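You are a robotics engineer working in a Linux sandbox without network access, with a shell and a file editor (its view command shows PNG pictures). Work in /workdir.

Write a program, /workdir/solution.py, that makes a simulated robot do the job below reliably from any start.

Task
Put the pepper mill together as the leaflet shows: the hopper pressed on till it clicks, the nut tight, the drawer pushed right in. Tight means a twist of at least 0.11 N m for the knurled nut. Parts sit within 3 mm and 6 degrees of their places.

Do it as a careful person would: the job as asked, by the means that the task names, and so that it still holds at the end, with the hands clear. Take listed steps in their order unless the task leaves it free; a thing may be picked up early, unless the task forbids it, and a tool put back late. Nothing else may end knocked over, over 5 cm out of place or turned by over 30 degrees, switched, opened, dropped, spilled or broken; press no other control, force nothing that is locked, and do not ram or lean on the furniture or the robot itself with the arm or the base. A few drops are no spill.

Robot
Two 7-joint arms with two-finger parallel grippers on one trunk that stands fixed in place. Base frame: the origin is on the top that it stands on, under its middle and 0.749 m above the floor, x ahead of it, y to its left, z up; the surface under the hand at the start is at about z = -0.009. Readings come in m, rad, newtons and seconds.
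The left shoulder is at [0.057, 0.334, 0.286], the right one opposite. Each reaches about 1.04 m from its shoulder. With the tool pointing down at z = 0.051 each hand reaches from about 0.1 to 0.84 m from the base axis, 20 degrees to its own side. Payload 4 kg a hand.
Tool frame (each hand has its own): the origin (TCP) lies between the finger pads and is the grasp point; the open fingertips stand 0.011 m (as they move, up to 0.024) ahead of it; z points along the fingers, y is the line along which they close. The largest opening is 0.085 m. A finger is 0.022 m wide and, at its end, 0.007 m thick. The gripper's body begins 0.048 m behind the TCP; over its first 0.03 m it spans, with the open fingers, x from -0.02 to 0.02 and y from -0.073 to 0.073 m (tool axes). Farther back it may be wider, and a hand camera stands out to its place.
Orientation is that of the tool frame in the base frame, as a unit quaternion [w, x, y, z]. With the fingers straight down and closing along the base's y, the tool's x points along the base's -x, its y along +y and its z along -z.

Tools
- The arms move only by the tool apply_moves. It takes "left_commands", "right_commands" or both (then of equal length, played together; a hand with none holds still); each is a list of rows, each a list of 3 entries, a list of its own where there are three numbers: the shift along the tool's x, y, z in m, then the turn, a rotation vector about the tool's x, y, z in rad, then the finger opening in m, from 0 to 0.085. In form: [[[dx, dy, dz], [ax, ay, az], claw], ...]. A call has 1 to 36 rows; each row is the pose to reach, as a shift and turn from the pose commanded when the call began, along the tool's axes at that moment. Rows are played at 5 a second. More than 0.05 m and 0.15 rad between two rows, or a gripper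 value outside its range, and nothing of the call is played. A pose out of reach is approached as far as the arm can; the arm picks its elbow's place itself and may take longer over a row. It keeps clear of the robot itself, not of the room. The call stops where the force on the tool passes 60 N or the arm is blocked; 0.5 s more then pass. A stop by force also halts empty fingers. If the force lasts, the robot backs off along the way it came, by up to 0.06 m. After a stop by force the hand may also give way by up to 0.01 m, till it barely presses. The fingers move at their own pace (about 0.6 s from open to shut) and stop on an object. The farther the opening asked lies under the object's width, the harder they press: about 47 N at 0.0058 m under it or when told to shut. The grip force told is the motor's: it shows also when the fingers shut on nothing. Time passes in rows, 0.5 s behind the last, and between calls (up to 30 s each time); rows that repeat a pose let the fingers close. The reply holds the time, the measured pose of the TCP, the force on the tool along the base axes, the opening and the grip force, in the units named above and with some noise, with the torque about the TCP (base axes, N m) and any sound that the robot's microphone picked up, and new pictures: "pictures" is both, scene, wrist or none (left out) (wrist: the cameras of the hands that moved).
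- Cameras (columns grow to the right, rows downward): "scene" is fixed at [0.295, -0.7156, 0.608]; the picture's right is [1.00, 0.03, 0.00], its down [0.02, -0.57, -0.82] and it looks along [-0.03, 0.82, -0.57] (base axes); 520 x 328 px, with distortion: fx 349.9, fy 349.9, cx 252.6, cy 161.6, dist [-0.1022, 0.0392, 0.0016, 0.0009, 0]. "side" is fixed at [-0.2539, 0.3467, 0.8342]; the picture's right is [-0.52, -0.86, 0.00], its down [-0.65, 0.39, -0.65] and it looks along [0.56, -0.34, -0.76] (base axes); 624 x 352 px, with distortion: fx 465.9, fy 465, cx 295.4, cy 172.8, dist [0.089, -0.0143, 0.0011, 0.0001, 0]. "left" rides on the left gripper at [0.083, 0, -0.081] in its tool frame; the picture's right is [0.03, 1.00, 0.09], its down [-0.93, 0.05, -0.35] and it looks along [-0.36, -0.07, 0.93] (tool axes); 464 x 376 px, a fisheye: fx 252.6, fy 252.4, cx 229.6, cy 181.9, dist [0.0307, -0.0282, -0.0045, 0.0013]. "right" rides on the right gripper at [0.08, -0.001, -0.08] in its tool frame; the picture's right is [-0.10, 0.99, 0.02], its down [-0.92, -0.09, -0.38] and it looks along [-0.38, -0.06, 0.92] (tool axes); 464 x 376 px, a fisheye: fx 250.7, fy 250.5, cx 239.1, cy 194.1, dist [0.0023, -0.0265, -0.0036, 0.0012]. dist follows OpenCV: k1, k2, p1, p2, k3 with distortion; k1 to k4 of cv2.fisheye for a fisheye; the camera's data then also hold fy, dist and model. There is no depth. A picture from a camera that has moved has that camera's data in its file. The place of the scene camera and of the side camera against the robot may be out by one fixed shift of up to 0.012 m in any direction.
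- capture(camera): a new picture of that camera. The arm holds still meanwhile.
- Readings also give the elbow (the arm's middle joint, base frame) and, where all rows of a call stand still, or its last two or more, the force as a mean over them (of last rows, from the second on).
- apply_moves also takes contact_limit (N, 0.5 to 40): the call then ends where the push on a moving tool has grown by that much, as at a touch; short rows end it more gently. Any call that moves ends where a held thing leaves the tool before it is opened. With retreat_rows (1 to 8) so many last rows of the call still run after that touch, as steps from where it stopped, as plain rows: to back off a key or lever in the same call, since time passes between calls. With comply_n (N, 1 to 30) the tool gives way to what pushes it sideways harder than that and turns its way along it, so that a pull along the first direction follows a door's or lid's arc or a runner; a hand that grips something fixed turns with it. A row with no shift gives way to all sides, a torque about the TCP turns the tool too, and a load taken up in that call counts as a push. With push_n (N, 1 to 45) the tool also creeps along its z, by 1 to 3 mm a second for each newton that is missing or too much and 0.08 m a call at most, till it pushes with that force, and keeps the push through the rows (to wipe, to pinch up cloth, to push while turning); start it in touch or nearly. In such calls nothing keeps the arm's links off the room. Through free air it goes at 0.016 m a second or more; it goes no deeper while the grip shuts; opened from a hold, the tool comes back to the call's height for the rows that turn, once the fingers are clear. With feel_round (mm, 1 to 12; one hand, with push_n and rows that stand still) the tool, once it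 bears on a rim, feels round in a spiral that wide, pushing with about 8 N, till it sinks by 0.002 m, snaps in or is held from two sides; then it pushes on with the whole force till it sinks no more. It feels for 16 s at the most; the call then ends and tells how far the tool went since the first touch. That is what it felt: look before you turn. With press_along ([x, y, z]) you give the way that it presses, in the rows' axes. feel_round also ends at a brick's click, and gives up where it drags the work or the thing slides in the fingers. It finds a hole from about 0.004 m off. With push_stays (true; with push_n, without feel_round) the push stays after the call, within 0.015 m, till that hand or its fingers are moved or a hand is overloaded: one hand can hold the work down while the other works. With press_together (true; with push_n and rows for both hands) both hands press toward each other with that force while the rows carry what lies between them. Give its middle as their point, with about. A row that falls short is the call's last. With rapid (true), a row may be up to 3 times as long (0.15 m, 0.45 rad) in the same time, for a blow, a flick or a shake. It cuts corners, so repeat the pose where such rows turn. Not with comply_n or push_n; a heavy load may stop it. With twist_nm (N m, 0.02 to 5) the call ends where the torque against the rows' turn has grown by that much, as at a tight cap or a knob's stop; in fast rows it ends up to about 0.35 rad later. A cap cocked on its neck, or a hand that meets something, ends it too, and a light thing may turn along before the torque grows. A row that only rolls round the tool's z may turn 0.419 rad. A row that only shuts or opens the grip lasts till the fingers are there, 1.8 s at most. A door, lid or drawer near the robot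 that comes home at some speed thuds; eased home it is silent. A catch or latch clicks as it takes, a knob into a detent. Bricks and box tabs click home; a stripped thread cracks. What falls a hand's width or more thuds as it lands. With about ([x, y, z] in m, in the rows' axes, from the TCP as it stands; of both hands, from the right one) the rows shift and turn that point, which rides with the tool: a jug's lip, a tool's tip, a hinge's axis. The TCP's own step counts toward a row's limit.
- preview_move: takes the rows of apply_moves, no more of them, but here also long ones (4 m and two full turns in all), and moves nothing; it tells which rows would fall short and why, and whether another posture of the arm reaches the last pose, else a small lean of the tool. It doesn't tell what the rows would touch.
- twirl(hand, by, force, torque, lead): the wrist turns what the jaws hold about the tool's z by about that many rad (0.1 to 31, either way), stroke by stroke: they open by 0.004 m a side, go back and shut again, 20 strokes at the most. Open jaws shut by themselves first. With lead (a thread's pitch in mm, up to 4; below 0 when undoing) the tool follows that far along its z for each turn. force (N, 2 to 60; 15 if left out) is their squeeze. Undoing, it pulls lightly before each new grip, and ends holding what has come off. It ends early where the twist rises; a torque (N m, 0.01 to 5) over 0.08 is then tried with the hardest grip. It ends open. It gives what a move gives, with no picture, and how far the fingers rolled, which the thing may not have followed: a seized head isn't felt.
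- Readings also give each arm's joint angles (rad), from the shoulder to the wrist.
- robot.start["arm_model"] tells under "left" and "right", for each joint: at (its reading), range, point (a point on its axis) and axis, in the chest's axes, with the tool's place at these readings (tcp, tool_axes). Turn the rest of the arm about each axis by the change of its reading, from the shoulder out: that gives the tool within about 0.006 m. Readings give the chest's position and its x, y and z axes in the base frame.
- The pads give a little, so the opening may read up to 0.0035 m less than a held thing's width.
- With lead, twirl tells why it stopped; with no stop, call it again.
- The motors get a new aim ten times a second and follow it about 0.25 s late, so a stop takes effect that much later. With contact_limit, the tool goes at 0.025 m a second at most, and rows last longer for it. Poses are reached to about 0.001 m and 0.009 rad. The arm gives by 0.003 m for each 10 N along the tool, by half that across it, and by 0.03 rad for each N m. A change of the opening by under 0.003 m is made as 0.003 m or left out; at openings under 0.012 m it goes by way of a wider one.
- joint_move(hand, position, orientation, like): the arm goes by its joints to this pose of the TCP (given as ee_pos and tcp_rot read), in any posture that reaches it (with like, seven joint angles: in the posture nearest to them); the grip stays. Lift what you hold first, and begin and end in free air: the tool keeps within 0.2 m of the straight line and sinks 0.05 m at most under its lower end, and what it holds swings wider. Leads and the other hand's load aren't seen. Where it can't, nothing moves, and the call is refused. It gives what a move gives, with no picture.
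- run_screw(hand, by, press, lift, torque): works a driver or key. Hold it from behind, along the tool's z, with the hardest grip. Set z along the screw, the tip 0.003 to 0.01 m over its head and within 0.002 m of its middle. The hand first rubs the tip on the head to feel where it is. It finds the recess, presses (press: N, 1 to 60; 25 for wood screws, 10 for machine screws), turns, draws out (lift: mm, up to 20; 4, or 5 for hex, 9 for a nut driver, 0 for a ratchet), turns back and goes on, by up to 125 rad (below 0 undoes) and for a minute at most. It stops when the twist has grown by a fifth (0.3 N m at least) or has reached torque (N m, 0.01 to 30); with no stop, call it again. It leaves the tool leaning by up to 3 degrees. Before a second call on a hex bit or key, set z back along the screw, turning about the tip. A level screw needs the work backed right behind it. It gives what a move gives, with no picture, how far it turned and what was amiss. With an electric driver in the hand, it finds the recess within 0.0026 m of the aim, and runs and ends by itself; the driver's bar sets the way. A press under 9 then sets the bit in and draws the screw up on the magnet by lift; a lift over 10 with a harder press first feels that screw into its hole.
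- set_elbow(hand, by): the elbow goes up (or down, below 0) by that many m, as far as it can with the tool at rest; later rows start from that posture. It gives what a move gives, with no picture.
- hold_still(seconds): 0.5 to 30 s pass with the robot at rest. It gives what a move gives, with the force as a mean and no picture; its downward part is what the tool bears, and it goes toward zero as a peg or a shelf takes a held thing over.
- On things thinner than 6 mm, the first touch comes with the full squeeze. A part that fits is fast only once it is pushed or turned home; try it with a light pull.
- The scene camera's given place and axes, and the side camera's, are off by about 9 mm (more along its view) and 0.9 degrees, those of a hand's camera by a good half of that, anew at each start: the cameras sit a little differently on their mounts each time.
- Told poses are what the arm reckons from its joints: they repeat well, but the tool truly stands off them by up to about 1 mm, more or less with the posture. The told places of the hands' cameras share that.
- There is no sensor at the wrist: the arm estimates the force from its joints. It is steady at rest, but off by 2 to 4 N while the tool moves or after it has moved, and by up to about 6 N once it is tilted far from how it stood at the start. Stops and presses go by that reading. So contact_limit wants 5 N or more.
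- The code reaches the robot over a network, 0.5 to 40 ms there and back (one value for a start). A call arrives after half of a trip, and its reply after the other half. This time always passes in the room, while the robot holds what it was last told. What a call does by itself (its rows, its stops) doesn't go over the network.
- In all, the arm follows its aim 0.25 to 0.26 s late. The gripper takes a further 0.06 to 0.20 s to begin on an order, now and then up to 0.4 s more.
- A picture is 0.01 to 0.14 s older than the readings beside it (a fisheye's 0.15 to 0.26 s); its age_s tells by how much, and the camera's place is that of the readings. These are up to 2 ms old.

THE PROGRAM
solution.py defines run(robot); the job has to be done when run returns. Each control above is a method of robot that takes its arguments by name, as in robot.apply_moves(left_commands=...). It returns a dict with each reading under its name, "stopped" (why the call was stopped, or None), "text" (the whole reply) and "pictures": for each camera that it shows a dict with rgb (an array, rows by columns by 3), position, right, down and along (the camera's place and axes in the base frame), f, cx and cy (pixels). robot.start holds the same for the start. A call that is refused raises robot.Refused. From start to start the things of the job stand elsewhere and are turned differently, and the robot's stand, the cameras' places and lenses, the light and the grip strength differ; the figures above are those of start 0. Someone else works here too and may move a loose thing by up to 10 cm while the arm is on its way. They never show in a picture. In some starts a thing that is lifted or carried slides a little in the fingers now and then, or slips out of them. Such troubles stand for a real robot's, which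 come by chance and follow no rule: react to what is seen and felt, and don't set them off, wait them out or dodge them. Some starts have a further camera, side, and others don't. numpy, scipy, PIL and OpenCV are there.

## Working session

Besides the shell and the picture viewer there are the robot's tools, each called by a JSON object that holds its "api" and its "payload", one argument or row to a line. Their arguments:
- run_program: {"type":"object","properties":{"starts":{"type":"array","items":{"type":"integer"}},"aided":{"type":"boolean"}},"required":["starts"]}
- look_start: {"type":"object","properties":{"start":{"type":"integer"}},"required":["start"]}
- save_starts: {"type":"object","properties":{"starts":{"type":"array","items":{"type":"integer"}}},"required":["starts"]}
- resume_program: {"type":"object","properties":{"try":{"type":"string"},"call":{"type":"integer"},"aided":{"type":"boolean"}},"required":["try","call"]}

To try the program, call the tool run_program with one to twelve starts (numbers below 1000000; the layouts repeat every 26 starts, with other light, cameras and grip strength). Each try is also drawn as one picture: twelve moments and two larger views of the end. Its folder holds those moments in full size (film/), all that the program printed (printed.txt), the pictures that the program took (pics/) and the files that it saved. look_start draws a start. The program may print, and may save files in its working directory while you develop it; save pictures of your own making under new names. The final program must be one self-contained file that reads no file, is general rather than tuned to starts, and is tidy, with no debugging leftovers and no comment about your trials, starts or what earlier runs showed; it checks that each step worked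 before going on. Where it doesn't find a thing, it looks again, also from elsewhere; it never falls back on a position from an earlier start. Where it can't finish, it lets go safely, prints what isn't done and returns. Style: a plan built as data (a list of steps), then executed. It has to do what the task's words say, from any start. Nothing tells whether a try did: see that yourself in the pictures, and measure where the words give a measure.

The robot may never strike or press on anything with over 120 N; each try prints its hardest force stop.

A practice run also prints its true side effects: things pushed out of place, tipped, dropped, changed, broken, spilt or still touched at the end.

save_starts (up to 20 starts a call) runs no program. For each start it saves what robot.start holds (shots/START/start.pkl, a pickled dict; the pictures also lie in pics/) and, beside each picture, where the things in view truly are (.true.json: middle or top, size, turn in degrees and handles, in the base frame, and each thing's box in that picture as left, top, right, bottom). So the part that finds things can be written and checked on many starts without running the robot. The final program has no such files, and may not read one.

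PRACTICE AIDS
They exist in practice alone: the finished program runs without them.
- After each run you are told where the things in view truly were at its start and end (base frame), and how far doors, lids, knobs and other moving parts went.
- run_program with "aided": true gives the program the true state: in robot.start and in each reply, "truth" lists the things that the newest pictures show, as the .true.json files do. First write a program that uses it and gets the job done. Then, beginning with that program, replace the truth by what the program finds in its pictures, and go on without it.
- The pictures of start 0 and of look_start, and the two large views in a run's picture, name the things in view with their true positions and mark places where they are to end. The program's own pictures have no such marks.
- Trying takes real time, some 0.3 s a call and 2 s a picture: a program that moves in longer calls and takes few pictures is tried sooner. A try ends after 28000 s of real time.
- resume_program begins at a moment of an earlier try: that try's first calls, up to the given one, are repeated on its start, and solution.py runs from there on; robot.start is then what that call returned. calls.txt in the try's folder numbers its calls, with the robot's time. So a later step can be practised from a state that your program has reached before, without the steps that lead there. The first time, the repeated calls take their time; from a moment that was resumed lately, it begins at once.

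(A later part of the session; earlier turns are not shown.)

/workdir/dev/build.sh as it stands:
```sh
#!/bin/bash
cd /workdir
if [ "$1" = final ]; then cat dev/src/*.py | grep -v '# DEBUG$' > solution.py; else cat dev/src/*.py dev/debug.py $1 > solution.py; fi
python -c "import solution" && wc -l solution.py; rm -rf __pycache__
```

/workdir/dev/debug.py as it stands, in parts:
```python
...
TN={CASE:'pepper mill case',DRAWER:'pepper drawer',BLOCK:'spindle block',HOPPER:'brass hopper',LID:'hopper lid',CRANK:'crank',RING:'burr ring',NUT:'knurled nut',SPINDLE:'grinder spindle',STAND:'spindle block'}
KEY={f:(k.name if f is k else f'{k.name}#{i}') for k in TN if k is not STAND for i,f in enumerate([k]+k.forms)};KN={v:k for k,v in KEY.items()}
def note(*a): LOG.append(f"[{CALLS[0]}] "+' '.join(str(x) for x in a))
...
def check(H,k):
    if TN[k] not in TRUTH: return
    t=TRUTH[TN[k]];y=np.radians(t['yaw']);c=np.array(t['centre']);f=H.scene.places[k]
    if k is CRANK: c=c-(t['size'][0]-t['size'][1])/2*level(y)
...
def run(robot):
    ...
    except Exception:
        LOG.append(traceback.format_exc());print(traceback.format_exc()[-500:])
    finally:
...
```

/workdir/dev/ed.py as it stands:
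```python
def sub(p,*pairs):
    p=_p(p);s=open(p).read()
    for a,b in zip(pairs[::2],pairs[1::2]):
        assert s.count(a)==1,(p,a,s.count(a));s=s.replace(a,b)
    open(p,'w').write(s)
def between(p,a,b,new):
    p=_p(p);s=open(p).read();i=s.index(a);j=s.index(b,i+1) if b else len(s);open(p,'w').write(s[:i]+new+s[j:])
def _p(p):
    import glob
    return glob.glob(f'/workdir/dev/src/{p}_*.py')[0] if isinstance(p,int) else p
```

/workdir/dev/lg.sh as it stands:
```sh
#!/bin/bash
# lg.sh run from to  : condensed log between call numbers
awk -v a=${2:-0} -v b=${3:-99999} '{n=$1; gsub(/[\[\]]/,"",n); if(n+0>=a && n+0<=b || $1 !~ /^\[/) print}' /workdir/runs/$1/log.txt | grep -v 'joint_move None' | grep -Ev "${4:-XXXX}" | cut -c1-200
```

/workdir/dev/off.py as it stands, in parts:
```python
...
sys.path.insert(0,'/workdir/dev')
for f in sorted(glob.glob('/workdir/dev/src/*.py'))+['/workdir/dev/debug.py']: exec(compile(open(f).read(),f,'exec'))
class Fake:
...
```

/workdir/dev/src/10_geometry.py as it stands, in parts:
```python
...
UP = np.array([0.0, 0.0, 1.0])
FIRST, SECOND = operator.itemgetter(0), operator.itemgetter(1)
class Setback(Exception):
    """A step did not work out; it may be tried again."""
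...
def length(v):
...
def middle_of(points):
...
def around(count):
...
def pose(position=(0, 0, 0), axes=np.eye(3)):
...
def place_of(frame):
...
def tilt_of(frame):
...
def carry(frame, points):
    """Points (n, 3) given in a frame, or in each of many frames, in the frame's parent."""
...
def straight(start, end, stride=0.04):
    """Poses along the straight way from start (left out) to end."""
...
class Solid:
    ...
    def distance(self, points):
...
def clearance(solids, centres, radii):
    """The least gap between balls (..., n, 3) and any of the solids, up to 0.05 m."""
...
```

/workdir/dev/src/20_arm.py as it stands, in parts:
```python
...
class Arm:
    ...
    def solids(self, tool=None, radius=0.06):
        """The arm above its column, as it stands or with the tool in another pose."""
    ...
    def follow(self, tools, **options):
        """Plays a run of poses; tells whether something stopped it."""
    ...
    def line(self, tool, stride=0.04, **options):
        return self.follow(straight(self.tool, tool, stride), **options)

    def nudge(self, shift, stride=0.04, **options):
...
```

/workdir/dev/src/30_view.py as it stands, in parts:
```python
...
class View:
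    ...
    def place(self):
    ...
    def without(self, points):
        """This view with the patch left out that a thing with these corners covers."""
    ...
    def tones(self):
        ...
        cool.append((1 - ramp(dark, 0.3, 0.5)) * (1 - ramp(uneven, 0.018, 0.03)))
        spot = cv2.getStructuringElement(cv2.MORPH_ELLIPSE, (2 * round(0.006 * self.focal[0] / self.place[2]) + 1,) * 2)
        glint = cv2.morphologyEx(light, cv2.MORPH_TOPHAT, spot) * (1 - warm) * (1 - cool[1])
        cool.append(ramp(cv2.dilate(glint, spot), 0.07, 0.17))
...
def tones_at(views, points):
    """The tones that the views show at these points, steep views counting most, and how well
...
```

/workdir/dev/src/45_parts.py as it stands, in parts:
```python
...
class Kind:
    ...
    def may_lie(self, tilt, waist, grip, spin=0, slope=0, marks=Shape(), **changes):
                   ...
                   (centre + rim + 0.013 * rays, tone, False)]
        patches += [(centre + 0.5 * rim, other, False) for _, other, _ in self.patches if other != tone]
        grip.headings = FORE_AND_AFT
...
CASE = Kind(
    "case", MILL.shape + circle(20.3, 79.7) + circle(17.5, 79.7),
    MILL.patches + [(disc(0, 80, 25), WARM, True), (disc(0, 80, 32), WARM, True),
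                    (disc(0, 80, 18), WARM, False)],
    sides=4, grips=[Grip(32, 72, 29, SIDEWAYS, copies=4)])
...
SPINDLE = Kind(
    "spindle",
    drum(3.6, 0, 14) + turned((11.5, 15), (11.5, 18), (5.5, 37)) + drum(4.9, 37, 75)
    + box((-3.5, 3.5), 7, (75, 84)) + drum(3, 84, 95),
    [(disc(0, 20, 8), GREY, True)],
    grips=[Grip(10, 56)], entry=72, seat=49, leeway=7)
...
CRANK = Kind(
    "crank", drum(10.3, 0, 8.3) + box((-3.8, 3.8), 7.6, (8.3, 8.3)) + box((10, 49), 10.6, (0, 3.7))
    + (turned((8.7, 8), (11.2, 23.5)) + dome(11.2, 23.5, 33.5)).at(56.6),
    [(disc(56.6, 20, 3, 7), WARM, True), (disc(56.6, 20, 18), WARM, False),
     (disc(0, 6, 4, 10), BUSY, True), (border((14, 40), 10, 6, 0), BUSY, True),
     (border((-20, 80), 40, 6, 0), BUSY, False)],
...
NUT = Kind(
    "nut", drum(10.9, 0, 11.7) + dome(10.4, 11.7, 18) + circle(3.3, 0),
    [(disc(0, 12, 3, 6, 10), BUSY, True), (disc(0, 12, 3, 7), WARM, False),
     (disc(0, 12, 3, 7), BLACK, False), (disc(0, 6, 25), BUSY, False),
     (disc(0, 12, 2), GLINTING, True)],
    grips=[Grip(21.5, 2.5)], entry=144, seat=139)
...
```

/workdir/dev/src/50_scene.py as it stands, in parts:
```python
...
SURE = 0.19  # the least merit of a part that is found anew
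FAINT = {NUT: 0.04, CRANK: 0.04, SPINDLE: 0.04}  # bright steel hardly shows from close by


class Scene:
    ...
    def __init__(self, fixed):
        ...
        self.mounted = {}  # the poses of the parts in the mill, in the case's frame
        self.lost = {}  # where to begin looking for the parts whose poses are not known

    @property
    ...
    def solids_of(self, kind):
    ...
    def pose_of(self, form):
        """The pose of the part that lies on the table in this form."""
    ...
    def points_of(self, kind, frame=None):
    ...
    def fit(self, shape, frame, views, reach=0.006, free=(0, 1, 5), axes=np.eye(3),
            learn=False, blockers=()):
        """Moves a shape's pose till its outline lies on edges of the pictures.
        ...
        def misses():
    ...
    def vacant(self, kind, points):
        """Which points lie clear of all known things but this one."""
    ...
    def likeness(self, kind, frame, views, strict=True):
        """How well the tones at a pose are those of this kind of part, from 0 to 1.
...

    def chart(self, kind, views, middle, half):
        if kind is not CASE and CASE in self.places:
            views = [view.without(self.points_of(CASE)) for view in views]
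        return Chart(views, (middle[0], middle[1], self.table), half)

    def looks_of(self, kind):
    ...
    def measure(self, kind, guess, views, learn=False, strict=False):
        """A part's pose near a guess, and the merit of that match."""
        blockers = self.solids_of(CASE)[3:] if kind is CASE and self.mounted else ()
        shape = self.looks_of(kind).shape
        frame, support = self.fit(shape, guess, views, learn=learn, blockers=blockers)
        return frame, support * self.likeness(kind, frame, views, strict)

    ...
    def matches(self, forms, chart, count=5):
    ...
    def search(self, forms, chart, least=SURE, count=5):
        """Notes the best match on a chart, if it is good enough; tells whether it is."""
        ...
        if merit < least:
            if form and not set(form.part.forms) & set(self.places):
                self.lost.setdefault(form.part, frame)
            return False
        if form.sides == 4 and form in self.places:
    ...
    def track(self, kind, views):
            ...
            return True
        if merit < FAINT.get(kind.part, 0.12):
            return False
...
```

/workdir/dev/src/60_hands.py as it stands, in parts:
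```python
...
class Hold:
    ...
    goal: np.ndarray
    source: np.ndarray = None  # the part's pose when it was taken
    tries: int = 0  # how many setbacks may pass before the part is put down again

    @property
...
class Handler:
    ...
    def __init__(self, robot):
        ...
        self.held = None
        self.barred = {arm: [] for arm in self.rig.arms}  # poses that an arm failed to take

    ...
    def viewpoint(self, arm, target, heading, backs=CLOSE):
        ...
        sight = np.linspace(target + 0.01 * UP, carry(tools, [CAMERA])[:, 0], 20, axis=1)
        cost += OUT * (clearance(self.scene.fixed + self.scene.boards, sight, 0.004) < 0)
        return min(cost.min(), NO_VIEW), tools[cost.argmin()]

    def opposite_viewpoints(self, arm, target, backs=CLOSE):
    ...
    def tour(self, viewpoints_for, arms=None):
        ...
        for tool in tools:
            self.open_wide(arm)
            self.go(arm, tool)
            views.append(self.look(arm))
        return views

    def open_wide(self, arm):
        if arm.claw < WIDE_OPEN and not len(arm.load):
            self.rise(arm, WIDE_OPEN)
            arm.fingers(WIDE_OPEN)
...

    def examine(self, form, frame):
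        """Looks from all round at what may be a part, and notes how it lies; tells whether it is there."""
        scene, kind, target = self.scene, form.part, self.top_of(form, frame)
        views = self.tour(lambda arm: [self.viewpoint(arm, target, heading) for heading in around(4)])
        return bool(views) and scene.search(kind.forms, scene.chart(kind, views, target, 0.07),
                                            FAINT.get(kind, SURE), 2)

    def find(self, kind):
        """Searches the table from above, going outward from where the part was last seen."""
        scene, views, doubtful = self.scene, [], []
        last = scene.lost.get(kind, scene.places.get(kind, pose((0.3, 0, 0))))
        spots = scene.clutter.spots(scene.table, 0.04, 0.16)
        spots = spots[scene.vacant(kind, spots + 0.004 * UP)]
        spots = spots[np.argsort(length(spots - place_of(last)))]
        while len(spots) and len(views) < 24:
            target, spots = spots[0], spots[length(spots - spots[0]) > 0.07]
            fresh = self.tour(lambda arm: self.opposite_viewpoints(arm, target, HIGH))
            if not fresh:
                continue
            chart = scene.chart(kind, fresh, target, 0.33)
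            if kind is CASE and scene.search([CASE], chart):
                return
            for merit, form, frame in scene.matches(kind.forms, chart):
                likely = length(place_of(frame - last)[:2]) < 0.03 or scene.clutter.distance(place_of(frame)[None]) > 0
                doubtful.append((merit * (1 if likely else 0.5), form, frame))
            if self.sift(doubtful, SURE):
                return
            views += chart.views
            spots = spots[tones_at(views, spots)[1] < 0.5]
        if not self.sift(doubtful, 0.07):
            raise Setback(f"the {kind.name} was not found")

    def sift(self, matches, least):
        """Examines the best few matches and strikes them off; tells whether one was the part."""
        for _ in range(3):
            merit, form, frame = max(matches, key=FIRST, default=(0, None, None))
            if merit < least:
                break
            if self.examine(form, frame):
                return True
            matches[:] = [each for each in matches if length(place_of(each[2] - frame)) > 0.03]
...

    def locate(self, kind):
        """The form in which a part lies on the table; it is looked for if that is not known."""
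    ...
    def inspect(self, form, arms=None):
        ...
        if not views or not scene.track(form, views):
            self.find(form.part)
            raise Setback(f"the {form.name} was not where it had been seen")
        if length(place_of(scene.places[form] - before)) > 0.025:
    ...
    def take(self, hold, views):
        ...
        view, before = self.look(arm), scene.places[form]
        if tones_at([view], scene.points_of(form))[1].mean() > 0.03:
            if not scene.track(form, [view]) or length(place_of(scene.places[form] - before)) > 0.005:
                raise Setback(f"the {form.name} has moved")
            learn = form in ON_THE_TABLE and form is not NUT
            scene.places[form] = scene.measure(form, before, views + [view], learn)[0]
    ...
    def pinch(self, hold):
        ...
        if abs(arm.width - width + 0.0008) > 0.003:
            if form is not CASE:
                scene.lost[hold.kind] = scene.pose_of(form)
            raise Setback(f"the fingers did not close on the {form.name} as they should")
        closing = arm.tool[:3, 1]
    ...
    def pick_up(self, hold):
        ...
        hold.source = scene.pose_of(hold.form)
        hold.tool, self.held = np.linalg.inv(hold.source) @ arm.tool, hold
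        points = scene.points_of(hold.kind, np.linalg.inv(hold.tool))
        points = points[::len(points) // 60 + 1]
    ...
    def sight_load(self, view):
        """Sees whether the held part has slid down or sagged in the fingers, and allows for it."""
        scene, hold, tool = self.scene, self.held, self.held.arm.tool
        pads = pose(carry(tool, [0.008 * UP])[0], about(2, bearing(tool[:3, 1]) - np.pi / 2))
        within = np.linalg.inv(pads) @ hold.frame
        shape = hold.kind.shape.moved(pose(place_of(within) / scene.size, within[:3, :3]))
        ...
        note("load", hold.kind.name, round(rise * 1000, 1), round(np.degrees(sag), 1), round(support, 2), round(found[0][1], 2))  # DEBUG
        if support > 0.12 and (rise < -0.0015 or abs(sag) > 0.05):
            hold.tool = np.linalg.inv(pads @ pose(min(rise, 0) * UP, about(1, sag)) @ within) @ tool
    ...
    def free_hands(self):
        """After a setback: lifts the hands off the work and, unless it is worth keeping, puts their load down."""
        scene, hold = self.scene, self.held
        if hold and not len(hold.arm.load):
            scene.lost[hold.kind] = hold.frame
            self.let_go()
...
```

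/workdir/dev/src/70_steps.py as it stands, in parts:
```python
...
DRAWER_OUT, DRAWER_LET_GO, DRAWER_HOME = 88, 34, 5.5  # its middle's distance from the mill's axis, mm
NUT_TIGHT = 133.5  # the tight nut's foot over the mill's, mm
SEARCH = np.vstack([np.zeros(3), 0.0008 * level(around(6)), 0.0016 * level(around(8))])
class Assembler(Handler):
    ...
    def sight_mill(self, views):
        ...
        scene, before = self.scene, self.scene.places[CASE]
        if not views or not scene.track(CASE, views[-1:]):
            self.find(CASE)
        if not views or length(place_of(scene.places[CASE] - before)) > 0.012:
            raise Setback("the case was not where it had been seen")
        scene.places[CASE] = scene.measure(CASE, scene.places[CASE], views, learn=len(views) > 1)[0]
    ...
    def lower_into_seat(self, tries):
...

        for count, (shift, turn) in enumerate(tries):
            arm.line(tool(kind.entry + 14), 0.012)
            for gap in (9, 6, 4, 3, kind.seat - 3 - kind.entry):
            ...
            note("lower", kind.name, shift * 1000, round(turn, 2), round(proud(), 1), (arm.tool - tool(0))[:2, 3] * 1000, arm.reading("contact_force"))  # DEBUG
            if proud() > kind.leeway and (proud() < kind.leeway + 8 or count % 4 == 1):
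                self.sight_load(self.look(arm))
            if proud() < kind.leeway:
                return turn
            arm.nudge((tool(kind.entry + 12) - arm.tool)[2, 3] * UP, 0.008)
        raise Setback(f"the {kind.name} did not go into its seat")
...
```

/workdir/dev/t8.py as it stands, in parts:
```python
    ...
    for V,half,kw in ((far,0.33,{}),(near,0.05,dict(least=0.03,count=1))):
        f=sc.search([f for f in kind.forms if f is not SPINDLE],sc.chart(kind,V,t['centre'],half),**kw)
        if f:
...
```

View /tmp/m.png

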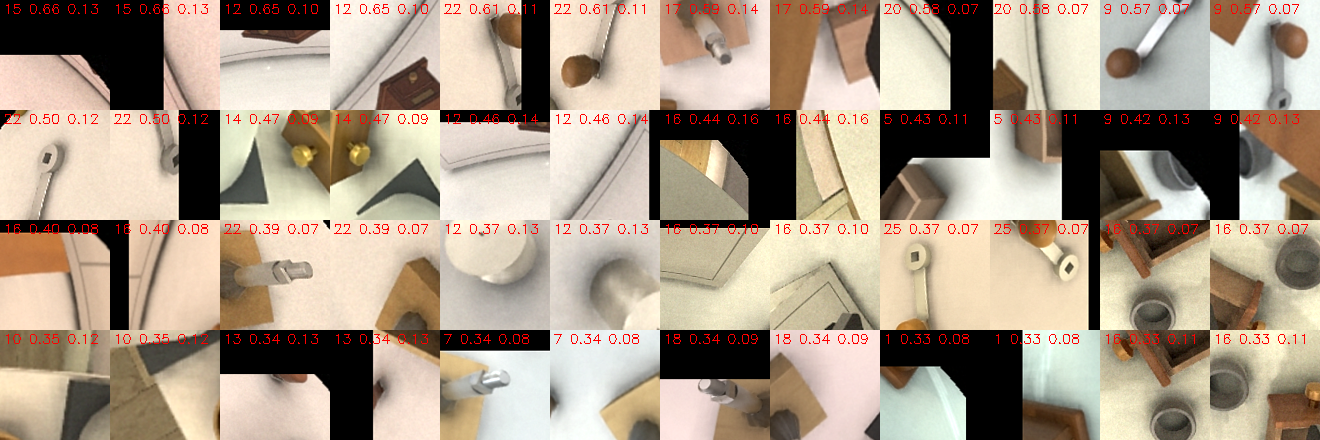

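```bash
cd /workdir && cat > /tmp/e.py <<'E'
exec(open('/workdir/dev/ed.py').read())
sub(30,'''        spot = cv2.getStructuringElement(cv2.MORPH_ELLIPSE, (2 * round(0.006 * self.focal[0] / self.place[2]) + 1,) * 2)
''','''        across = 2 * round(0.006 * self.focal[0] / max(self.place[2], 0.1)) + 1
        spot = cv2.getStructuringElement(cv2.MORPH_ELLIPSE, (across, across))
''')
sub(45,'[(centre + 0.5 * rim, other, False) for _, other, _ in self.patches if other != tone]','[(centre + 0.4 * rim, other, shows) for _, other, shows in self.patches if other != tone]')
sub(20,'''        return self.follow(straight(self.tool, tool, stride), **options)
''','''        """Goes straight to a pose. Empty fingers that spring back stop a call too; it is then repeated."""
        stopped = self.follow(straight(self.tool, tool, stride), **options)
        if "left the tool" in str(self.rig.reply["stopped"]) and not len(self.load):
            return self.follow(straight(self.tool, tool, stride), **options)
        return stopped
''')
sub(50,'''FAINT = {NUT: 0.04, CRANK: 0.04, SPINDLE: 0.04}  # bright steel hardly shows from close by
''','''FAINT = (NUT, CRANK, SPINDLE)  # the edges of bright steel hardly show from close by
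''',
'''        self.lost = {}  # where to begin looking for the parts whose poses are not known
''','''        self.lost = {}  # the last known poses of the parts that have to be looked for
        self.hints = {}  # for each part, the best match that was too poor to trust
''',
'''    def chart(self, kind, views, middle, half):
        if kind is not CASE and CASE in self.places:
            views = [view.without(self.points_of(CASE)) for view in views]
        return Chart(views, (middle[0], middle[1], self.table), half)
''','''    def past_mill(self, kind, views):
        """The views without what the mill hides of another part."""
        if kind is CASE or CASE not in self.places:
            return views
        return [view.without(self.points_of(CASE)) for view in views]

    def chart(self, kind, views, middle, half):
        return Chart(self.past_mill(kind, views), (middle[0], middle[1], self.table), half)
''',
'''        blockers = self.solids_of(CASE)[3:] if kind is CASE and self.mounted else ()
''','''        blockers = self.solids_of(CASE)[3 * (kind is CASE):] if CASE in self.places else ()
''',
'''        return frame, support * self.likeness(kind, frame, views, strict)''','''        return frame, support * self.likeness(kind, frame, self.past_mill(kind, views), strict)''',
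'''            if form and not set(form.part.forms) & set(self.places):
                self.lost.setdefault(form.part, frame)
''','''            if form:
                self.hints[form.part] = frame
''',
'''merit < FAINT.get(kind.part, 0.12)''','''merit < (0.04 if kind.part in FAINT else 0.12)''')
sub(60,'''        cost += OUT * (clearance(self.scene.fixed + self.scene.boards, sight, 0.004) < 0)
''','''        cost += OUT * (clearance(self.scene.fixed + self.scene.boards, sight, 0.004) < 0)
        cost += 2 * (clearance(self.scene.solids(), sight[:, 2:], 0.004) < 0)
''','''    source: np.ndarray = None  # the part's pose when it was taken
''','''    source: np.ndarray = None  # the part's pose when it was taken
    bias: np.ndarray = None  # how far off that pose the hand's camera saw it, in the tool's axes
''')
between(60,'    def examine(self','    def locate(self','''    def examine(self, form, frame):
        """Looks from all round at what may be a part, and notes how it lies; tells whether it is there."""
        scene, kind, target = self.scene, form.part, self.top_of(form, frame)
        views = self.tour(lambda arm: [self.viewpoint(arm, target, heading) for heading in around(4)])
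        least = 0.09 if kind in FAINT else SURE
        return bool(views) and scene.search(kind.forms, scene.chart(kind, views, target, 0.07), least, 2)

    def find(self, kind):
        """Searches the table from above: where the part was last seen, among the others, and then farther out."""
        scene, views, doubtful = self.scene, [], []
        middle = np.mean([pose((0.3, 0, 0)), *scene.places.values()], 0)
        last = scene.lost.get(kind, scene.hints.get(kind, middle))
        spots = scene.clutter.spots(scene.table, 0.04, 0.16)
        spots = spots[scene.vacant(kind, spots + 0.004 * UP)]
        spots = spots[np.argsort(np.minimum(length(spots - place_of(last)), 0.1 + length(spots - place_of(middle))))]
        while len(spots) and len(views) < 28:
            target, spots = spots[0], spots[length(spots - spots[0]) > 0.07]
            fresh = self.tour(lambda arm: self.opposite_viewpoints(arm, target, HIGH))
            if not fresh:
                continue
            chart = scene.chart(kind, fresh, target, 0.33)
            if kind is CASE and scene.search([CASE], chart):
                return
            for merit, form, frame in scene.matches(kind.forms, chart):
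                doubts = sum(length(place_of(frame - each)) < 0.015 for each in self.misses)
                if kind in scene.lost and length(place_of(frame - last)[:2]) > 0.03:
                    doubts += scene.clutter.distance(place_of(frame)[None])[0] < 0
                doubtful.append((merit / (1 + doubts), form, frame))
            if self.sift(doubtful, SURE):
                return
            views += chart.views
            spots = spots[tones_at(views, spots)[1] < 0.5]
        if not self.sift(doubtful, 0.05):
            raise Setback(f"the {kind.name} was not found")

    def sift(self, matches, least):
        """Examines the best few matches and strikes them off; tells whether one was the part."""
        for _ in range(4):
            merit, form, frame = max(matches, key=FIRST, default=(0, None, None))
            if merit < least:
                break
            if self.examine(form, frame):
                return True
            matches[:] = [each for each in matches if length(place_of(each[2] - frame)) > 0.03]
        return False

    def missed(self, form, reason):
        """Notes that a part is not where it was thought to be, and returns the setback."""
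        self.scene.lost[form.part] = self.scene.pose_of(form)
        self.misses.append(self.scene.places[form])
        return Setback(f"the {form.name} {reason}")

''')
sub(60,'''        self.barred = {''','''        self.misses = []  # where parts were expected and not met with
        self.barred = {''',
'''            self.open_wide(arm)
            self.go(arm, tool)
            views.append(self.look(arm))
        return views''','''            self.open_wide(arm)
            try:
                self.go(arm, tool)
                views.append(self.look(arm))
            except Setback:
                if self.held or self.rig.reply["stopped"]:
                    raise
        return views''',
'''            self.find(form.part)
            raise Setback(f"the {form.name} was not where it had been seen")''','''            raise self.missed(form, "is not where it was seen")''',
'''            if not scene.track(form, [view]) or length(place_of(scene.places[form] - before)) > 0.005:
                raise Setback(f"the {form.name} has moved")
''','''            if not scene.track(form, [view]):
                raise self.missed(form, "is not under the hand")
            if length(place_of(scene.places[form] - before)) > 0.005:
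                raise Setback(f"the {form.name} has been moved")
''','''        if tones_at([view], scene.points_of(form))[1].mean() > 0.03:''','''        if (tones_at(scene.past_mill(form, [view]), scene.points_of(form))[1] > 0.02).mean() > 0.6:''',
'''            if form is not CASE:
                scene.lost[hold.kind] = scene.pose_of(form)
            raise Setback(f"the fingers did not close on the {form.name} as they should")''','''            raise self.missed(form, "is not between the fingers as it should be")''',
'''        hold.tool, self.held = np.linalg.inv(hold.source) @ arm.tool, hold
''','''        seen = scene.fit(hold.kind.shape, hold.source, [self.look(arm)], 0.003, free=(0, 1))[0]
        hold.bias = place_of(seen - hold.source) @ arm.tool[:3, :3]
        note("bias", hold.bias * 1000)  # DEBUG
        hold.tool, self.held = np.linalg.inv(hold.source) @ arm.tool, hold
''',
'''        scene, hold, tool = self.scene, self.held, self.held.arm.tool
''','''        scene, hold = self.scene, self.held
        tool = hold.arm.tool @ pose(hold.bias)
''','within = np.linalg.inv(pads) @ hold.frame','within = np.linalg.inv(pads) @ tool @ np.linalg.inv(hold.tool)',
'(rise < -0.0015 or','(rise < -0.002 or')
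sub(70,'''        if not views or not scene.track(CASE, views[-1:]):
            self.find(CASE)
''','''        if not views or not scene.track(CASE, views[-1:]):
            scene.lost[CASE] = before
            self.find(CASE)
''',
'''        for count, (shift, turn) in enumerate(tries):
''','''        leeway = kind.leeway
        for count, (shift, turn) in enumerate(tries):
''',
'''            if proud() > kind.leeway and (proud() < kind.leeway + 8 or count % 4 == 1):
                self.sight_load(self.look(arm))
            if proud() < kind.leeway:
                return turn
''','''            if kind is not CRANK and proud() > leeway and (proud() < leeway + 8 or count % 4 == 1):
                self.sight_load(self.look(arm))
            if proud() < leeway:
                return turn
            if kind is CRANK and proud() < 2 * SQUARE:
                leeway = proud() - SQUARE + kind.leeway
''','''NUT_TIGHT = ''','''SQUARE = 7.5  # how far the crank sinks once it fits the spindle's square, mm
NUT_TIGHT = ''')
E
python /tmp/e.py && dev/build.sh; grep -h "lower crank" runs/02[34]*/log.txt | awk '{print $8}' | tr '\n' ' '
python - <<'E'
s=open('/workdir/dev/t8.py').read()
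s=s.replace("f=sc.search([f for f in kind.forms if f is not SPINDLE],sc.chart(kind,V,t['centre'],half),**kw)","f=sc.search(kind.forms,sc.chart(kind,V,t['centre'],half),**kw) and next(g for g in kind.forms if g in sc.places)")
open('/workdir/dev/t8.py','w').write(s)
E
python dev/t8.py nut crank spindle
```

```text
2188 solution.py
True True True True True True True True True True True True True True True True True True True True True True True True True True True True True True True True False True True True True True True True True True True True True True True True True True True True False 8 spindle 97  in its block [[0.06, 0.05], [0.21, 0.05]] 97 [-1.  1.  1.] 73  in its block [[0.0], [0.14]] 97 [-0. -0.  1.] 73 2
15 spindle 97  in its block [[0.1, 0.04], [0.19, 0.08]] 97 [-2. -1.  0.] -138  in its block [[], [0.18]] 97 [-1.  0.  0.] -139 2
19 spindle 97  in its block [[0.03, 0.03], [0.14, 0.07]] None  in its block [[], [0.12]] 97 [ 0. -1.  0.] -70 2
20 spindle 97  in its block [[0.1, 0.07], [0.19, 0.11]] 97 [-1. -2.  0.] -135  in its block [[], [0.11]] 97 [ 0. -1.  0.] -135 2
15 nut 86  [[0.09, 0.07], [0.1, 0.07], [0.05, 0.04]] None  [[0.11], [0.17], [0.15]] 86 [0. 0. 1.] 56 3
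20 nut 180  [[0.16, 0.09], [0.14, 0.06], [0.16, 0.04]] None  [[0.06], [0.05], [0.05]] 0 [ 1.  2. -0.] 2 4
20 crank 75  [[0.11, 0.1], [0.14, 0.13], [0.21, 0.11]] 75 [ 3. -3.  0.] -55  [[0.04], [0.04], [0.27]] 75 [ 1. -1.  0.] -44 4
10 crank 75  [[0.14, 0.01], [0.17, 0.04], [0.09, 0.04]] None  [[0.06], [0.17], [0.05]] 75 [ 2. -1.  2.] -33 4
```

{"api": "run_program", "payload": {
  "starts": [1],
  "aided": true
}}

```text
start 1: the program ran to its end; ended at 452 s after 261 calls; force stops 0; side effects: none; picture: runs/031_start1/film.png
truly, at the start (base frame, m): pepper mill case middle [0.128, 0.125, 0.035], turned -134.0 degrees; grinder spindle middle [0.148, -0.064, 0.047], turned -67.0 degrees; burr ring middle [0.24, 0.499, 0.005], turned -100.0 degrees; hopper lid middle [0.315, 0.02, 0.001], turned 100.0 degrees; crank middle [0.221, -0.196, 0.012], turned 151.0 degrees; pepper drawer middle [0.326, 0.149, 0.013], turned 84.0 degrees; brass hopper middle [0.292, 0.292, 0.012], turned -1.0 degrees; knurled nut middle [0.159, 0.209, 0.004], turned 117.0 degrees; pepper mill leaflet middle [0.525, -0.001, 0.139], turned -98.0 degrees; spindle block middle [0.148, -0.064, 0.005], turned -120.0 degrees
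truly, at the end (base frame, m): pepper mill case middle [0.175, 0.075, 0.035], turned 45.0 degrees; grinder spindle middle [0.175, 0.075, 0.092], turned -123.0 degrees; burr ring middle [0.358, 0.443, 0.012], turned -161.0 degrees; hopper lid middle [0.315, 0.02, 0.001], turned 100.0 degrees; crank middle [0.221, -0.196, 0.012], turned 151.0 degrees; pepper drawer middle [0.326, 0.149, 0.013], turned 84.0 degrees; brass hopper middle [0.292, 0.292, 0.012], turned -1.0 degrees; knurled nut middle [0.159, 0.209, 0.004], turned 117.0 degrees
the burr ring in the case: the part slipped out of the left hand
03,  0.02],
       [ 0.  , -0.03,  0.02],
       [ 0.01, -0.03,  0.02],
       [ 0.01, -0.03,  0.02],
       [ 0.02, -0.03,  0.02],
       [ 0.02, -0.02,  0.02],
       [ 0.02, -0.02,  0.02],
       [ 0.02, -0.02,  0.02],
       [ 0.02, -0.01,  0.02],
       [ 0.02, -0.01,  0.02],
       [ 0.02, -0.01,  0.02],
       [ 0.02, -0.  ,  0.02]]), 2, False)], sides=0, guesses=7, grips=[Grip(width=32.5, z=3, x=8, headings=(0, 3.141592653589793), copies=2, spare=16.0)], entry=0.0, seat=0.0, leeway=2.8)
```

```bash
cd /workdir && dev/lg.sh 031_start1 150 99999 '^ +\[' | head -70; sed -i 's/print(traceback.format_exc()\[-500:\])/print("CRASH",[l[:150] for l in traceback.format_exc().split("\\n") if l.startswith("  File")][-2:])/' dev/debug.py
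```

```text
[152] track case 1 0.62 [-0.59  0.07]
[152]   err case [-0.52 -0.1   0.55] 0.5
[152] shades [0.4831232515724792, 0.07801407908973666, -0.09081787142126588, 0.054438280121104694]
[152]   err case [-0.52 -0.1   0.55] 0.5
[152] places [(array([0.17, 0.07]), -0.78, -0.4, 'right'), (array([0.17, 0.08]), -0.78, 1.33, 'right')]
[152] == the spindle in the case 285.2 152
[152] hold spindle in its block ('right', 0.0, 10, 0.0) 0.37
[160] track spindle in its block 2 0.45 [0.8  0.92]
[160] hold spindle in its block ('right', 0.0, 10, 0.0) 0.35
[163] track spindle in its block 1 0.63 [-0.26 -0.6 ]
[163]   err spindle in its block [-0.24  0.68  0.18] -179.4
[169] grip spindle in its block 9.6 10.0 [-0.04 -0.32 -0.08]
[170] bias [-2.67  0.4  -0.02]
[171] hover 0.0 0.0 15 3
[176]   in hand 33 spindle [-0.76 -0.04  0.69] tilt 0
[176] load spindle -1.4 0.0 0.39 0.39
[181]   in hand 34 spindle [-0.15 -0.25  0.9 ] tilt 0
[181] load spindle -2.3 0.0 0.38 0.37
[181] track case 1 0.54 [ 0.21 -0.36]
[181]   err case [-0.47  0.28  0.46] 0.0
[187] lower spindle [0. 0. 0.] 0.79 -2.4 [-0.32  0.17] [-2.1 -1.8  2.4]
[189] == the burr ring in the case 335.1 189
[189] hold burr ring None 14.0
[189] hold burr ring ('left', 0.15, 32.5, 0.0) 2.63
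[199]   stray left 0.148 [0.59 0.17 0.82 0.02 0.54 0.23 0.61]
[202] track burr ring 2 0.27 [-0.09 -0.1 ]
[202] hold burr ring ('left', 0.15, 32.5, 0.0) 2.63
[205] track burr ring 1 0.51 [ 0.38 -0.22]
[205]   err burr ring [ 0.49 -0.55  0.2 ] 
[211] grip burr ring 32.4 32.6 [0.49 0.6  0.13]
[212] bias [-0.51  0.38  0.08]
[215]   > apply_moves stopped in row 8 (left hand): the held thing left the tool; the commanded pose is now the measured one [] thud [0.38 0.38 0.33] 377.6
[215] !! the part slipped out of the left hand
[215] == the burr ring in the case 377.6 215
[226] search burr ring [[0.06], [0.11]]
[234] search burr ring [[0.16, 0.0], [0.24, 0.04]]
[249] search burr ring [[0.14], [0.3]]
[249] hold burr ring ('left', 0.8, 32.5, 0.0) 1.92
[257] track burr ring 2 0.34 [1.07 0.32]
[257] hold burr ring ('left', 0.8, 32.5, 0.0) 2.01
Traceback (most recent call last):
  File "solution.py", line 2184, in run
    try: _run(robot)
         ~~~~^^^^^^^
  File "solution.py", line 2136, in run
    if carry_out(assembler, step):
       ~~~~~~~~~^^^^^^^^^^^^^^^^^
  File "solution.py", line 2181, in carry_out
    return _carry(A,step)
  File "solution.py", line 2125, in carry_out
    step.action(assembler, *step.arguments)
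    ~~~~~~~~~~~^^^^^^^^^^^^^^^^^^^^^^^^^^^^
  File "solution.py", line 1850, in mount
    self.pick_for_mill(kind, lambda: self.way_down(kind)[::2])
    ~~~~~~~~~~~~~~~~~~^^^^^^^^^^^^^^^^^^^^^^^^^^^^^^^^^^^^^^^^
  File "solution.py", line 1786, in pick_for_mill
    self.turn_up(form)
    ~~~~~~~~~~~~^^^^^^
  File "solution.py", line 1614, in turn_up
    if self.fetch_or_shift(form, lambda: self.handy_places(kind, righted), leans=STEEP_LEANS):
       ~~~~~~~~~~~~~~~~~~~^^^^^^^^^^^^^^^^^^^^^^^^^^^^^^^^^^^^^^^^^^^^^^^^^^^^^^^^^^^^^^^^^^^
  File "solution.py", line 1602, in fetch_or_shift
    if self.fetch(form, goals, **limits):
       ~~~~~~~~~~^^^^^^^^^^^^^^^^^^^^^^^
  File "solution.py", line 1597, in fetch
    self.take(hold, views)
    ~~~~~~~~~^^^^^^^^^^^^^
  File "solution.py", line 1449, in take
    check(self, form)  # DEBUG
    ~~~~~^^^^^^^^^^^^
```

```bash
cd /workdir && cat > /tmp/e.py <<'E'
exec(open('/workdir/dev/ed.py').read())
sub('/workdir/dev/debug.py','''    if TN[k] not in TRUTH: return
''','''    if k not in TN:
        t=TRUTH.get(TN[k.part]);P=k.part.shape.points
        return t and note('  err',KEY[k],(carry(H.scene.pose_of(k),[middle_of(P)*H.scene.size])[0]-t['centre'])*1000,'tilt',t['tilt'],round(np.degrees(tilt_of(k.within))))
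    if TN[k] not in TRUTH: return
''')
sub(60,'hold.bias = place_of(seen - hold.source) @ arm.tool[:3, :3]','hold.bias = (place_of(seen - hold.source) @ arm.tool[:3, :3]).clip(-0.0015, 0.0015)')
E
python /tmp/e.py && dev/build.sh
```

```text
2191 solution.py
```

{"api": "run_program", "payload": {
  "starts": [1],
  "aided": true
}}

```text
start 1: the program ran to its end; ended at 3377 s after 2027 calls; force stops 9, the hardest at 74 N; side effects: mill box is still touched; mill drawer is still touched; picture: runs/032_start1/film.png
truly, at the start (base frame, m): pepper mill case middle [0.128, 0.125, 0.035], turned -134.0 degrees; grinder spindle middle [0.148, -0.064, 0.047], turned -67.0 degrees; burr ring middle [0.24, 0.499, 0.005], turned -100.0 degrees; hopper lid middle [0.315, 0.02, 0.001], turned 100.0 degrees; crank middle [0.221, -0.196, 0.012], turned 151.0 degrees; pepper drawer middle [0.326, 0.149, 0.013], turned 84.0 degrees; brass hopper middle [0.292, 0.292, 0.012], turned -1.0 degrees; knurled nut middle [0.159, 0.209, 0.004], turned 117.0 degrees; pepper mill leaflet middle [0.525, -0.001, 0.139], turned -98.0 degrees; spindle block middle [0.148, -0.064, 0.005], turned -120.0 degrees
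truly, at the end (base frame, m): pepper mill case middle [0.33, 0.075, 0.041], turned -169.0 degrees; grinder spindle middle [0.344, 0.002, 0.039], turned -169.0 degrees; burr ring middle [0.338, 0.034, 0.039], turned 11.0 degrees; hopper lid middle [0.183, -0.098, 0.001], turned 96.0 degrees; crank middle [0.138, 0.12, 0.033], turned 133.0 degrees; pepper drawer middle [0.33, 0.083, 0.092], turned -169.0 degrees; brass hopper middle [0.341, 0.019, 0.04], turned 0.0 degrees; knurled nut middle [0.077, 0.051, 0.006], turned -15.0 degrees; pepper mill leaflet middle [0.525, -0.001, 0.139], turned -98.0 degrees; spindle block middle [0.136, -0.058, 0.005], turned -118.0 degrees; brass finial middle [0.228, -0.249, 0.005], turned -83.0 degrees; brass finial middle [0.155, -0.22, 0.005], turned -102.0 degrees; pillar candle middle [0.316, -0.296, 0.027], turned -109.0 degrees; brass finial middle [0.222, -0.303, 0.005], turned -112.0 degrees; brass finial middle [0.163, -0.304, 0.005], turned -100.0 degrees
nk does not point as on the leaflet
the crank pointing as on the leaflet: the crank does not point as on the leaflet
the crank pointing as on the leaflet: the crank does not point as on the leaflet
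the drawer right in: the drawer is not seen in the case
the drawer right in: the drawer has been moved
the drawer right in: the case has been moved
the drawer right in: the right hand did not get to its place
the drawer right in: the right hand was stopped: stopped in row 5 (right hand): the arm was blocked; the commanded pose is now the measured one
the drawer right in: the right hand was stopped: stopped in row 4 (right hand): the arm was blocked; the commanded pose is now the measured one
the drawer right in: the right hand was stopped: stopped in row 5 (right hand): the force on the tool passed its limit at 61 N (the readings are from after the stop); the commanded pose is now the measured one
the drawer right in: the right hand was stopped: stopped in row 5 (right hand): the force on the tool passed its limit at 62 N (the readings are from after the stop); the commanded pose is now the measured one
the hands clear: the right hand was stopped: stopped in row 9 (right hand): the arm was blocked; the commanded pose is now the measured one
the hands clear: the right hand was stopped: stopped in row 2 (right hand): the force on the tool passed its limit at 74 N (the readings are from after the stop); the commanded pose is now the measured one
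the hands clear: the right hand did not get to its place
the hands clear: the right hand did not get to its place
the hands clear: the right hand was stopped: stopped in row 5 (right hand): the force on the tool passed its limit at 72 N (the readings are from after the stop); the commanded pose is now the measured one
the hands clear: the right hand was stopped: stopped in row 5 (right hand): the force on the tool passed its limit at 69 N (the readings are from after the stop); the commanded pose is now the measured one
the hands clear: the right hand was stopped: stopped in row 9 (right hand): the force on the tool passed its limit at 63 N (the readings are from after the stop); the commanded pose is now the measured one
the hands clear: the right hand was stopped: stopped in row 12 (right hand): the force on the tool passed its limit at 62 N (the readings are from after the stop); the commanded pose is now the measured one
Not done: the nut tight; the crank pointing as on the leaflet; the drawer right in; the hands clear
```

```bash
cd /workdir && dev/lg.sh 032_start1 249 1000 'err case|stray|track case|hover|hold ' | cut -c1-170 | head -150
```

```text
[249] bias [0.14 0.21 0.  ]
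[256]   in hand 43 burr ring [-0.97 -0.35 -0.53] tilt 0
[256] load burr ring -0.1 0.0 0.56 0.56
[262]   in hand 44 burr ring [ 0.37  0.15 -0.13] tilt 0
[262] load burr ring -0.5 0.0 0.45 0.43
[268] lower burr ring [0. 0. 0.] 0.0 0.0 [-0.06  0.64] [-1.5 -1.3 -0.4]
[270] == the hopper on the case 472.2 270
[279] track hopper 2 0.39 [0.2 0.4]
[284] track hopper 1 0.56 [0.35 0.45]
[284]   err hopper [0.   0.1  0.68] 
[290] grip hopper 56.4 56.7 [ 0.2  -0.09 -0.71]
[291] bias [0.63 0.29 0.  ]
[298]   in hand 49 hopper [-0.56 -0.25  0.02] tilt 1
[298] load hopper 0.0 0.0 0.46 0.46
[303]   in hand 50 hopper [0.24 0.19 0.93] tilt 0
[303] load hopper -0.7 0.0 0.48 0.48
[309] lower hopper [0. 0. 0.] 0.0 2.3 [0.04 0.1 ] [-1.6 -2.3  1.3]
[311] == the hopper clicked home 534.3 311
[328] touch 113 2.270209034604176 stopped in row 13 (right hand): the force on the tool changed by as much as was asked; the commanded pose now lies on the row's line, as
[329] press 15  131.5 45.1
[330] press 25  131.3 46.1
[331]   > apply_moves None [] snap 565.5
[331] press 35 snap 130.20000000000002 46.800000000000004
[332]   > apply_moves stopped in row 4 (right hand): the held thing left the tool; the commanded pose is now the measured one []  566.6
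[333] == the lid on the hopper 567.7 333
[342] track lid 2 0.52 [-0.03  0.34]
[345] track lid 1 0.51 [ 0.33 -0.15]
[345]   err lid [0.18 0.34 0.65] 
[351] table felt 0.005997289195897038
[356] grip lid 56.9 57.2 [ 0.28  0.28 -0.07]
[357] bias [0.33 0.22 0.  ]
[364]   in hand 57 lid [-0.63 -0.85  0.76] tilt 0
[364] load lid -0.3 -0.0 0.47 0.47
[370]   in hand 58 lid [0.37 0.73 0.27] tilt 0
[370] load lid -0.4 -0.0 0.44 0.44
[376] lower lid [0. 0. 0.] 0.0 1.5 [-0.19  0.26] [-2.3 -1.9 -1.2]
[378] == the crank on the spindle's square 626.3 378
[392] track crank 2 0.3 [ 1.4 -0.4]
[397] track crank 1 0.51 [-0.88  0.11]
[397]   err crank [ 1.12 -1.15  0.73] -0.8
[403] table felt -0.19634311789656564
[408] grip crank 19.9 20.6 [-0.17 -0.11 -0.92]
[409] bias [1.2  0.38 0.01]
[414]   in hand 63 crank [3.04 0.33 1.63] tilt 4
[414] load crank -1.7 -5.0 0.43 0.43
[419]   in hand 64 crank [ 3.   -0.52 -2.69] tilt 0
[419] load crank -0.2 -0.9 0.4 0.4
[425] lower crank [0. 0. 0.] -0.64 17.4 [ 0.51 -0.74] [ 0.9 -1.5  0.3]
[432] lower crank [0. 0. 0.] -0.54 17.3 [ 0.6  -1.32] [-0.2  0.3 -0.1]
[439] lower crank [0. 0. 0.] -0.44 17.3 [-0.6  -0.49] [0.4 0.3 0.5]
[446] lower crank [0. 0. 0.] -0.34 17.1 [ 0.49 -0.76] [ 1.5 -1.  -0.2]
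[453] lower crank [0. 0. 0.] -0.24 4.4 [-0.12  0.99] [-1.3 -0.1  1.2]
[460] lower crank [0. 0. 0.] -0.14 4.7 [-0.04  0.45] [-0.3  0.6  2. ]
[467] lower crank [0. 0. 0.] -0.04 16.9 [ 0.34 -0.89] [-1.3 -1.6 -0.5]
[474] lower crank [0. 0. 0.] 0.06 16.7 [ 0.51 -1.11] [-0.1 -0.8 -1.8]
[481] lower crank [0. 0. 0.] 0.16 4.7 [ 0.47 -0.34] [0.2 0.3 0.7]
[488] lower crank [0. 0. 0.] 0.26 5.0 [ 0.03 -0.25] [-0.1 -0.5  0.2]
[495] lower crank [0. 0. 0.] 0.36 4.8 [ 0.17 -0.36] [-1.1  0.   0.5]
[502] lower crank [0. 0. 0.] 0.46 4.6 [ 0.21 -0.57] [ 1.2 -0.9  0.7]
[509] lower crank [0. 0. 0.] 0.56 4.3 [ 0.13 -0.17] [-1.5 -0.2  0.9]
[516] lower crank [0. 0. 0.] 0.66 3.8 [ 0.15 -0.77] [-0.8 -0.9  1. ]
[523] lower crank [0. 0. 0.] 0.76 3.7 [ 0.06 -0.77] [-0.6  1.   1.8]
[530] lower crank [0. 0. 0.] 0.86 2.8 [-0.75 -0.07] [-0.6 -1.   0.1]
[537] lower crank [0. 0. 0.] 0.96 -0.7 [-0.46 -0.77] [-0.3  1.2  1.3]
[544] lower crank [0. 0. 0.] 1.06 -1.0 [0.22 0.12] [-1.1 -1.   0.4]
[551] lower crank [0. 0. 0.] 1.16 -1.1 [-0.31  0.02] [-1.6 -0.3  1.1]
[552] !! the crank did not go into its seat
[552] == the crank on the spindle's square 836.2 552
[556]   in hand 65 crank [3.72 0.07 0.28] tilt 6
[556] load crank -1.7 -6.7 0.22 0.19
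[561]   in hand 66 crank [ 5.51 -0.02 -5.49] tilt 1
[561] load crank -0.6 0.5 0.25 0.25
[567] lower crank [0. 0. 0.] 3.55 14.8 [-0.24 -0.31] [1.1 0.9 0.7]
[574] lower crank [0. 0. 0.] 3.65 14.9 [-0.41  0.09] [0.1 0.9 0.7]
[581] lower crank [0. 0. 0.] 3.75 14.8 [ 0.04 -0.12] [0.4 1.5 2.4]
[588] lower crank [0. 0. 0.] 3.85 14.7 [-0.39 -0.63] [1.3 0.9 1. ]
[595] lower crank [0. 0. 0.] 3.95 14.9 [ 0.5  -0.14] [1.3 0.4 3. ]
[602] lower crank [0. 0. 0.] 4.05 14.7 [0.72 0.05] [1.3 0.7 0.9]
[609] lower crank [0. 0. 0.] 4.15 14.7 [-0.15  0.14] [-0.1  0.4  1.5]
[616] lower crank [0. 0. 0.] 4.25 14.5 [0.31 0.43] [0.6 0.  0.7]
[623] lower crank [0. 0. 0.] 4.35 14.2 [-0.01 -0.26] [-0.2 -0.3  1.8]
[630] lower crank [0. 0. 0.] 4.45 14.2 [0.38 0.35] [0.6 1.3 0.7]
[637] lower crank [0. 0. 0.] 4.55 14.3 [ 0.4  -0.53] [-0.5  2.2  2.7]
[644] lower crank [0. 0. 0.] 4.65 14.2 [0.33 0.1 ] [-0.3 -1.1  1.4]
[651] lower crank [0. 0. 0.] 4.75 14.2 [-0.42  0.05] [0.8 1.3 1.9]
[658] lower crank [0. 0. 0.] 4.85 13.9 [ 0.24 -0.19] [0.9 0.5 0. ]
[665] lower crank [0. 0. 0.] 4.95 13.6 [ 0.21 -0.31] [1.  0.6 0.9]
[672] lower crank [0. 0. 0.] 5.05 13.7 [ 0.4  -0.71] [0.  0.4 1.9]
[679] lower crank [0. 0. 0.] 5.15 13.6 [ 0.5 -0.3] [0.7 0.6 1.6]
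[686] lower crank [0. 0. 0.] 5.25 13.2 [ 0.8  -1.06] [ 0.5 -0.2  1.7]
[693] lower crank [0. 0. 0.] 5.35 13.1 [0.11 0.1 ] [0.8 1.1 0.9]
[694] !! the crank did not go into its seat
[694] == the crank on the spindle's square 978.7 694
[716] track crank 2 0.38 [3.26 3.07]
[720] track crank 1 0.38 [ 0.06 -0.78]
[720]   err crank [-0.38  0.35 -0.7 ] 0.4
[726] table felt 1.3366987943438517
[731] grip crank 19.9 20.6 [-0.69 -0.34  0.28]
[732] bias [-0.08  0.69  0.  ]
[738]   in hand 71 crank [ 0.22  0.16 -0.13] tilt 0
[738] load crank -1.4 0.7 0.46 0.46
[743]   in hand 72 crank [ 0.02  0.75 -0.16] tilt 0
[743] load crank -1.5 0.8 0.39 0.38
[749] lower crank [0. 0. 0.] -0.38 1.6 [ 0.44 -0.14] [-1.8 -2.6 -0.8]
[751] == the nut on the thread 1062.6 751
[761] track nut 2 0.1 [-3.5   2.32]
[761] search nut [[0.12, 0.01, 0.01]]
[767] track nut 1 0.3 [ 2.49 -1.77]
[767]   err nut [-3.81  3.06  0.65] 
[773] grip nut 21.1 21.6 [-0.45  0.03 -0.04]
[785] grip nut 21.1 21.6 [-0.08 -0.94 -0.34]
[786] bias [0.69 0.19 0.  ]
[788]   > apply_moves stopped in row 5 (right hand): the held thing left the tool; the commanded pose is now the measured one [] thud [0.16 0.21 0.2 ] 1127.2
[788] !! the part slipped out of the right hand
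[788] == the nut on the thread 1127.2 788
[802] search nut [[], [], []]
[810] search nut [[0.12, 0.03], [0.1, 0.03], [0.13, 0.02]]
[824] search nut [[0.17, 0.04], [0.18, 0.03], [0.11, 0.02]]
[838] search nut [[0.0, 0.0], [], [0.0]]
[848] search nut [[0.12, 0.03], [0.07, 0.05], [0.12, 0.07]]
[860] search nut [[], [0.04], []]
[865] search nut [[0.16, 0.13], [0.19, 0.11], [0.06, 0.05]]
[878] search nut [[0.01, 0.01], [0.02, 0.01], [0.01, 0.0]]
[892] search nut [[0.04, 0.02], [0.05, 0.05], [0.04, 0.03]]
[896] search nut [[0.19], [0.18], [0.14]]
[905] search nut [[0.02, 0.01], [0.05, 0.04], [0.05, 0.01]]
[908]   > apply_moves None ['right hand out of reach, approached as far as the arm can']  1366.7
[910]   > set_elbow None ['right hand out of reach, approached as far as the arm can']  1367.6
[910]   refused right 0.045 [ 0.12  0.04 -0.16 -0.07  0.17  0.08  0.08]
[912]   > set_elbow None ['right hand out of reach, approached as far as the arm can']  1368.4
[912]   refused right 0.045 [ 0.12  0.04 -0.16 -0.07  0.17  0.08  0.08]
[914]   > set_elbow None ['right hand out of reach, approached as far as the arm can']  1369.3
[914]   refused right 0.045 [ 0.12  0.04 -0.16 -0.07  0.17  0.08  0.08]
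[929] search nut [[0.12, 0.0], [0.08, 0.0], [0.08, 0.0]]
[940] track nut 2 0.15 [-0.64  0.82]
[940] search nut [[0.13, 0.01, 0.01]]
[943] track nut 1 0.44 [ 1.64 -6.28]
[943] !! the nut has been moved
[943] == the nut on the thread 1416.7 943
[955] track nut 2 0.09 [-2.47  2.11]
[955] search nut [[0.11, 0.0, 0.0]]
[959] track nut 1 0.4 [ 3.15 -2.29]
[959]   err nut [-4.36 -1.19 -0.78] 
[965] grip nut 21.6 21.6 [ 0.24 -1.06 -0.57]
[977] grip nut 20.9 21.6 [ 0.24 -0.    0.73]
[978] bias [-1.5   0.63  0.  ]
[984]   in hand 107 nut [ 1.56 -0.01 -1.36] tilt 180
[984] load nut 1.7 0.0 0.44 0.44
[990]   in hand 108 nut [ 1.98  0.31 -0.75] tilt 180
[990] load nut 1.6 0.0 0.53 0.53
```

View /workdir/runs/032_start1/film.png

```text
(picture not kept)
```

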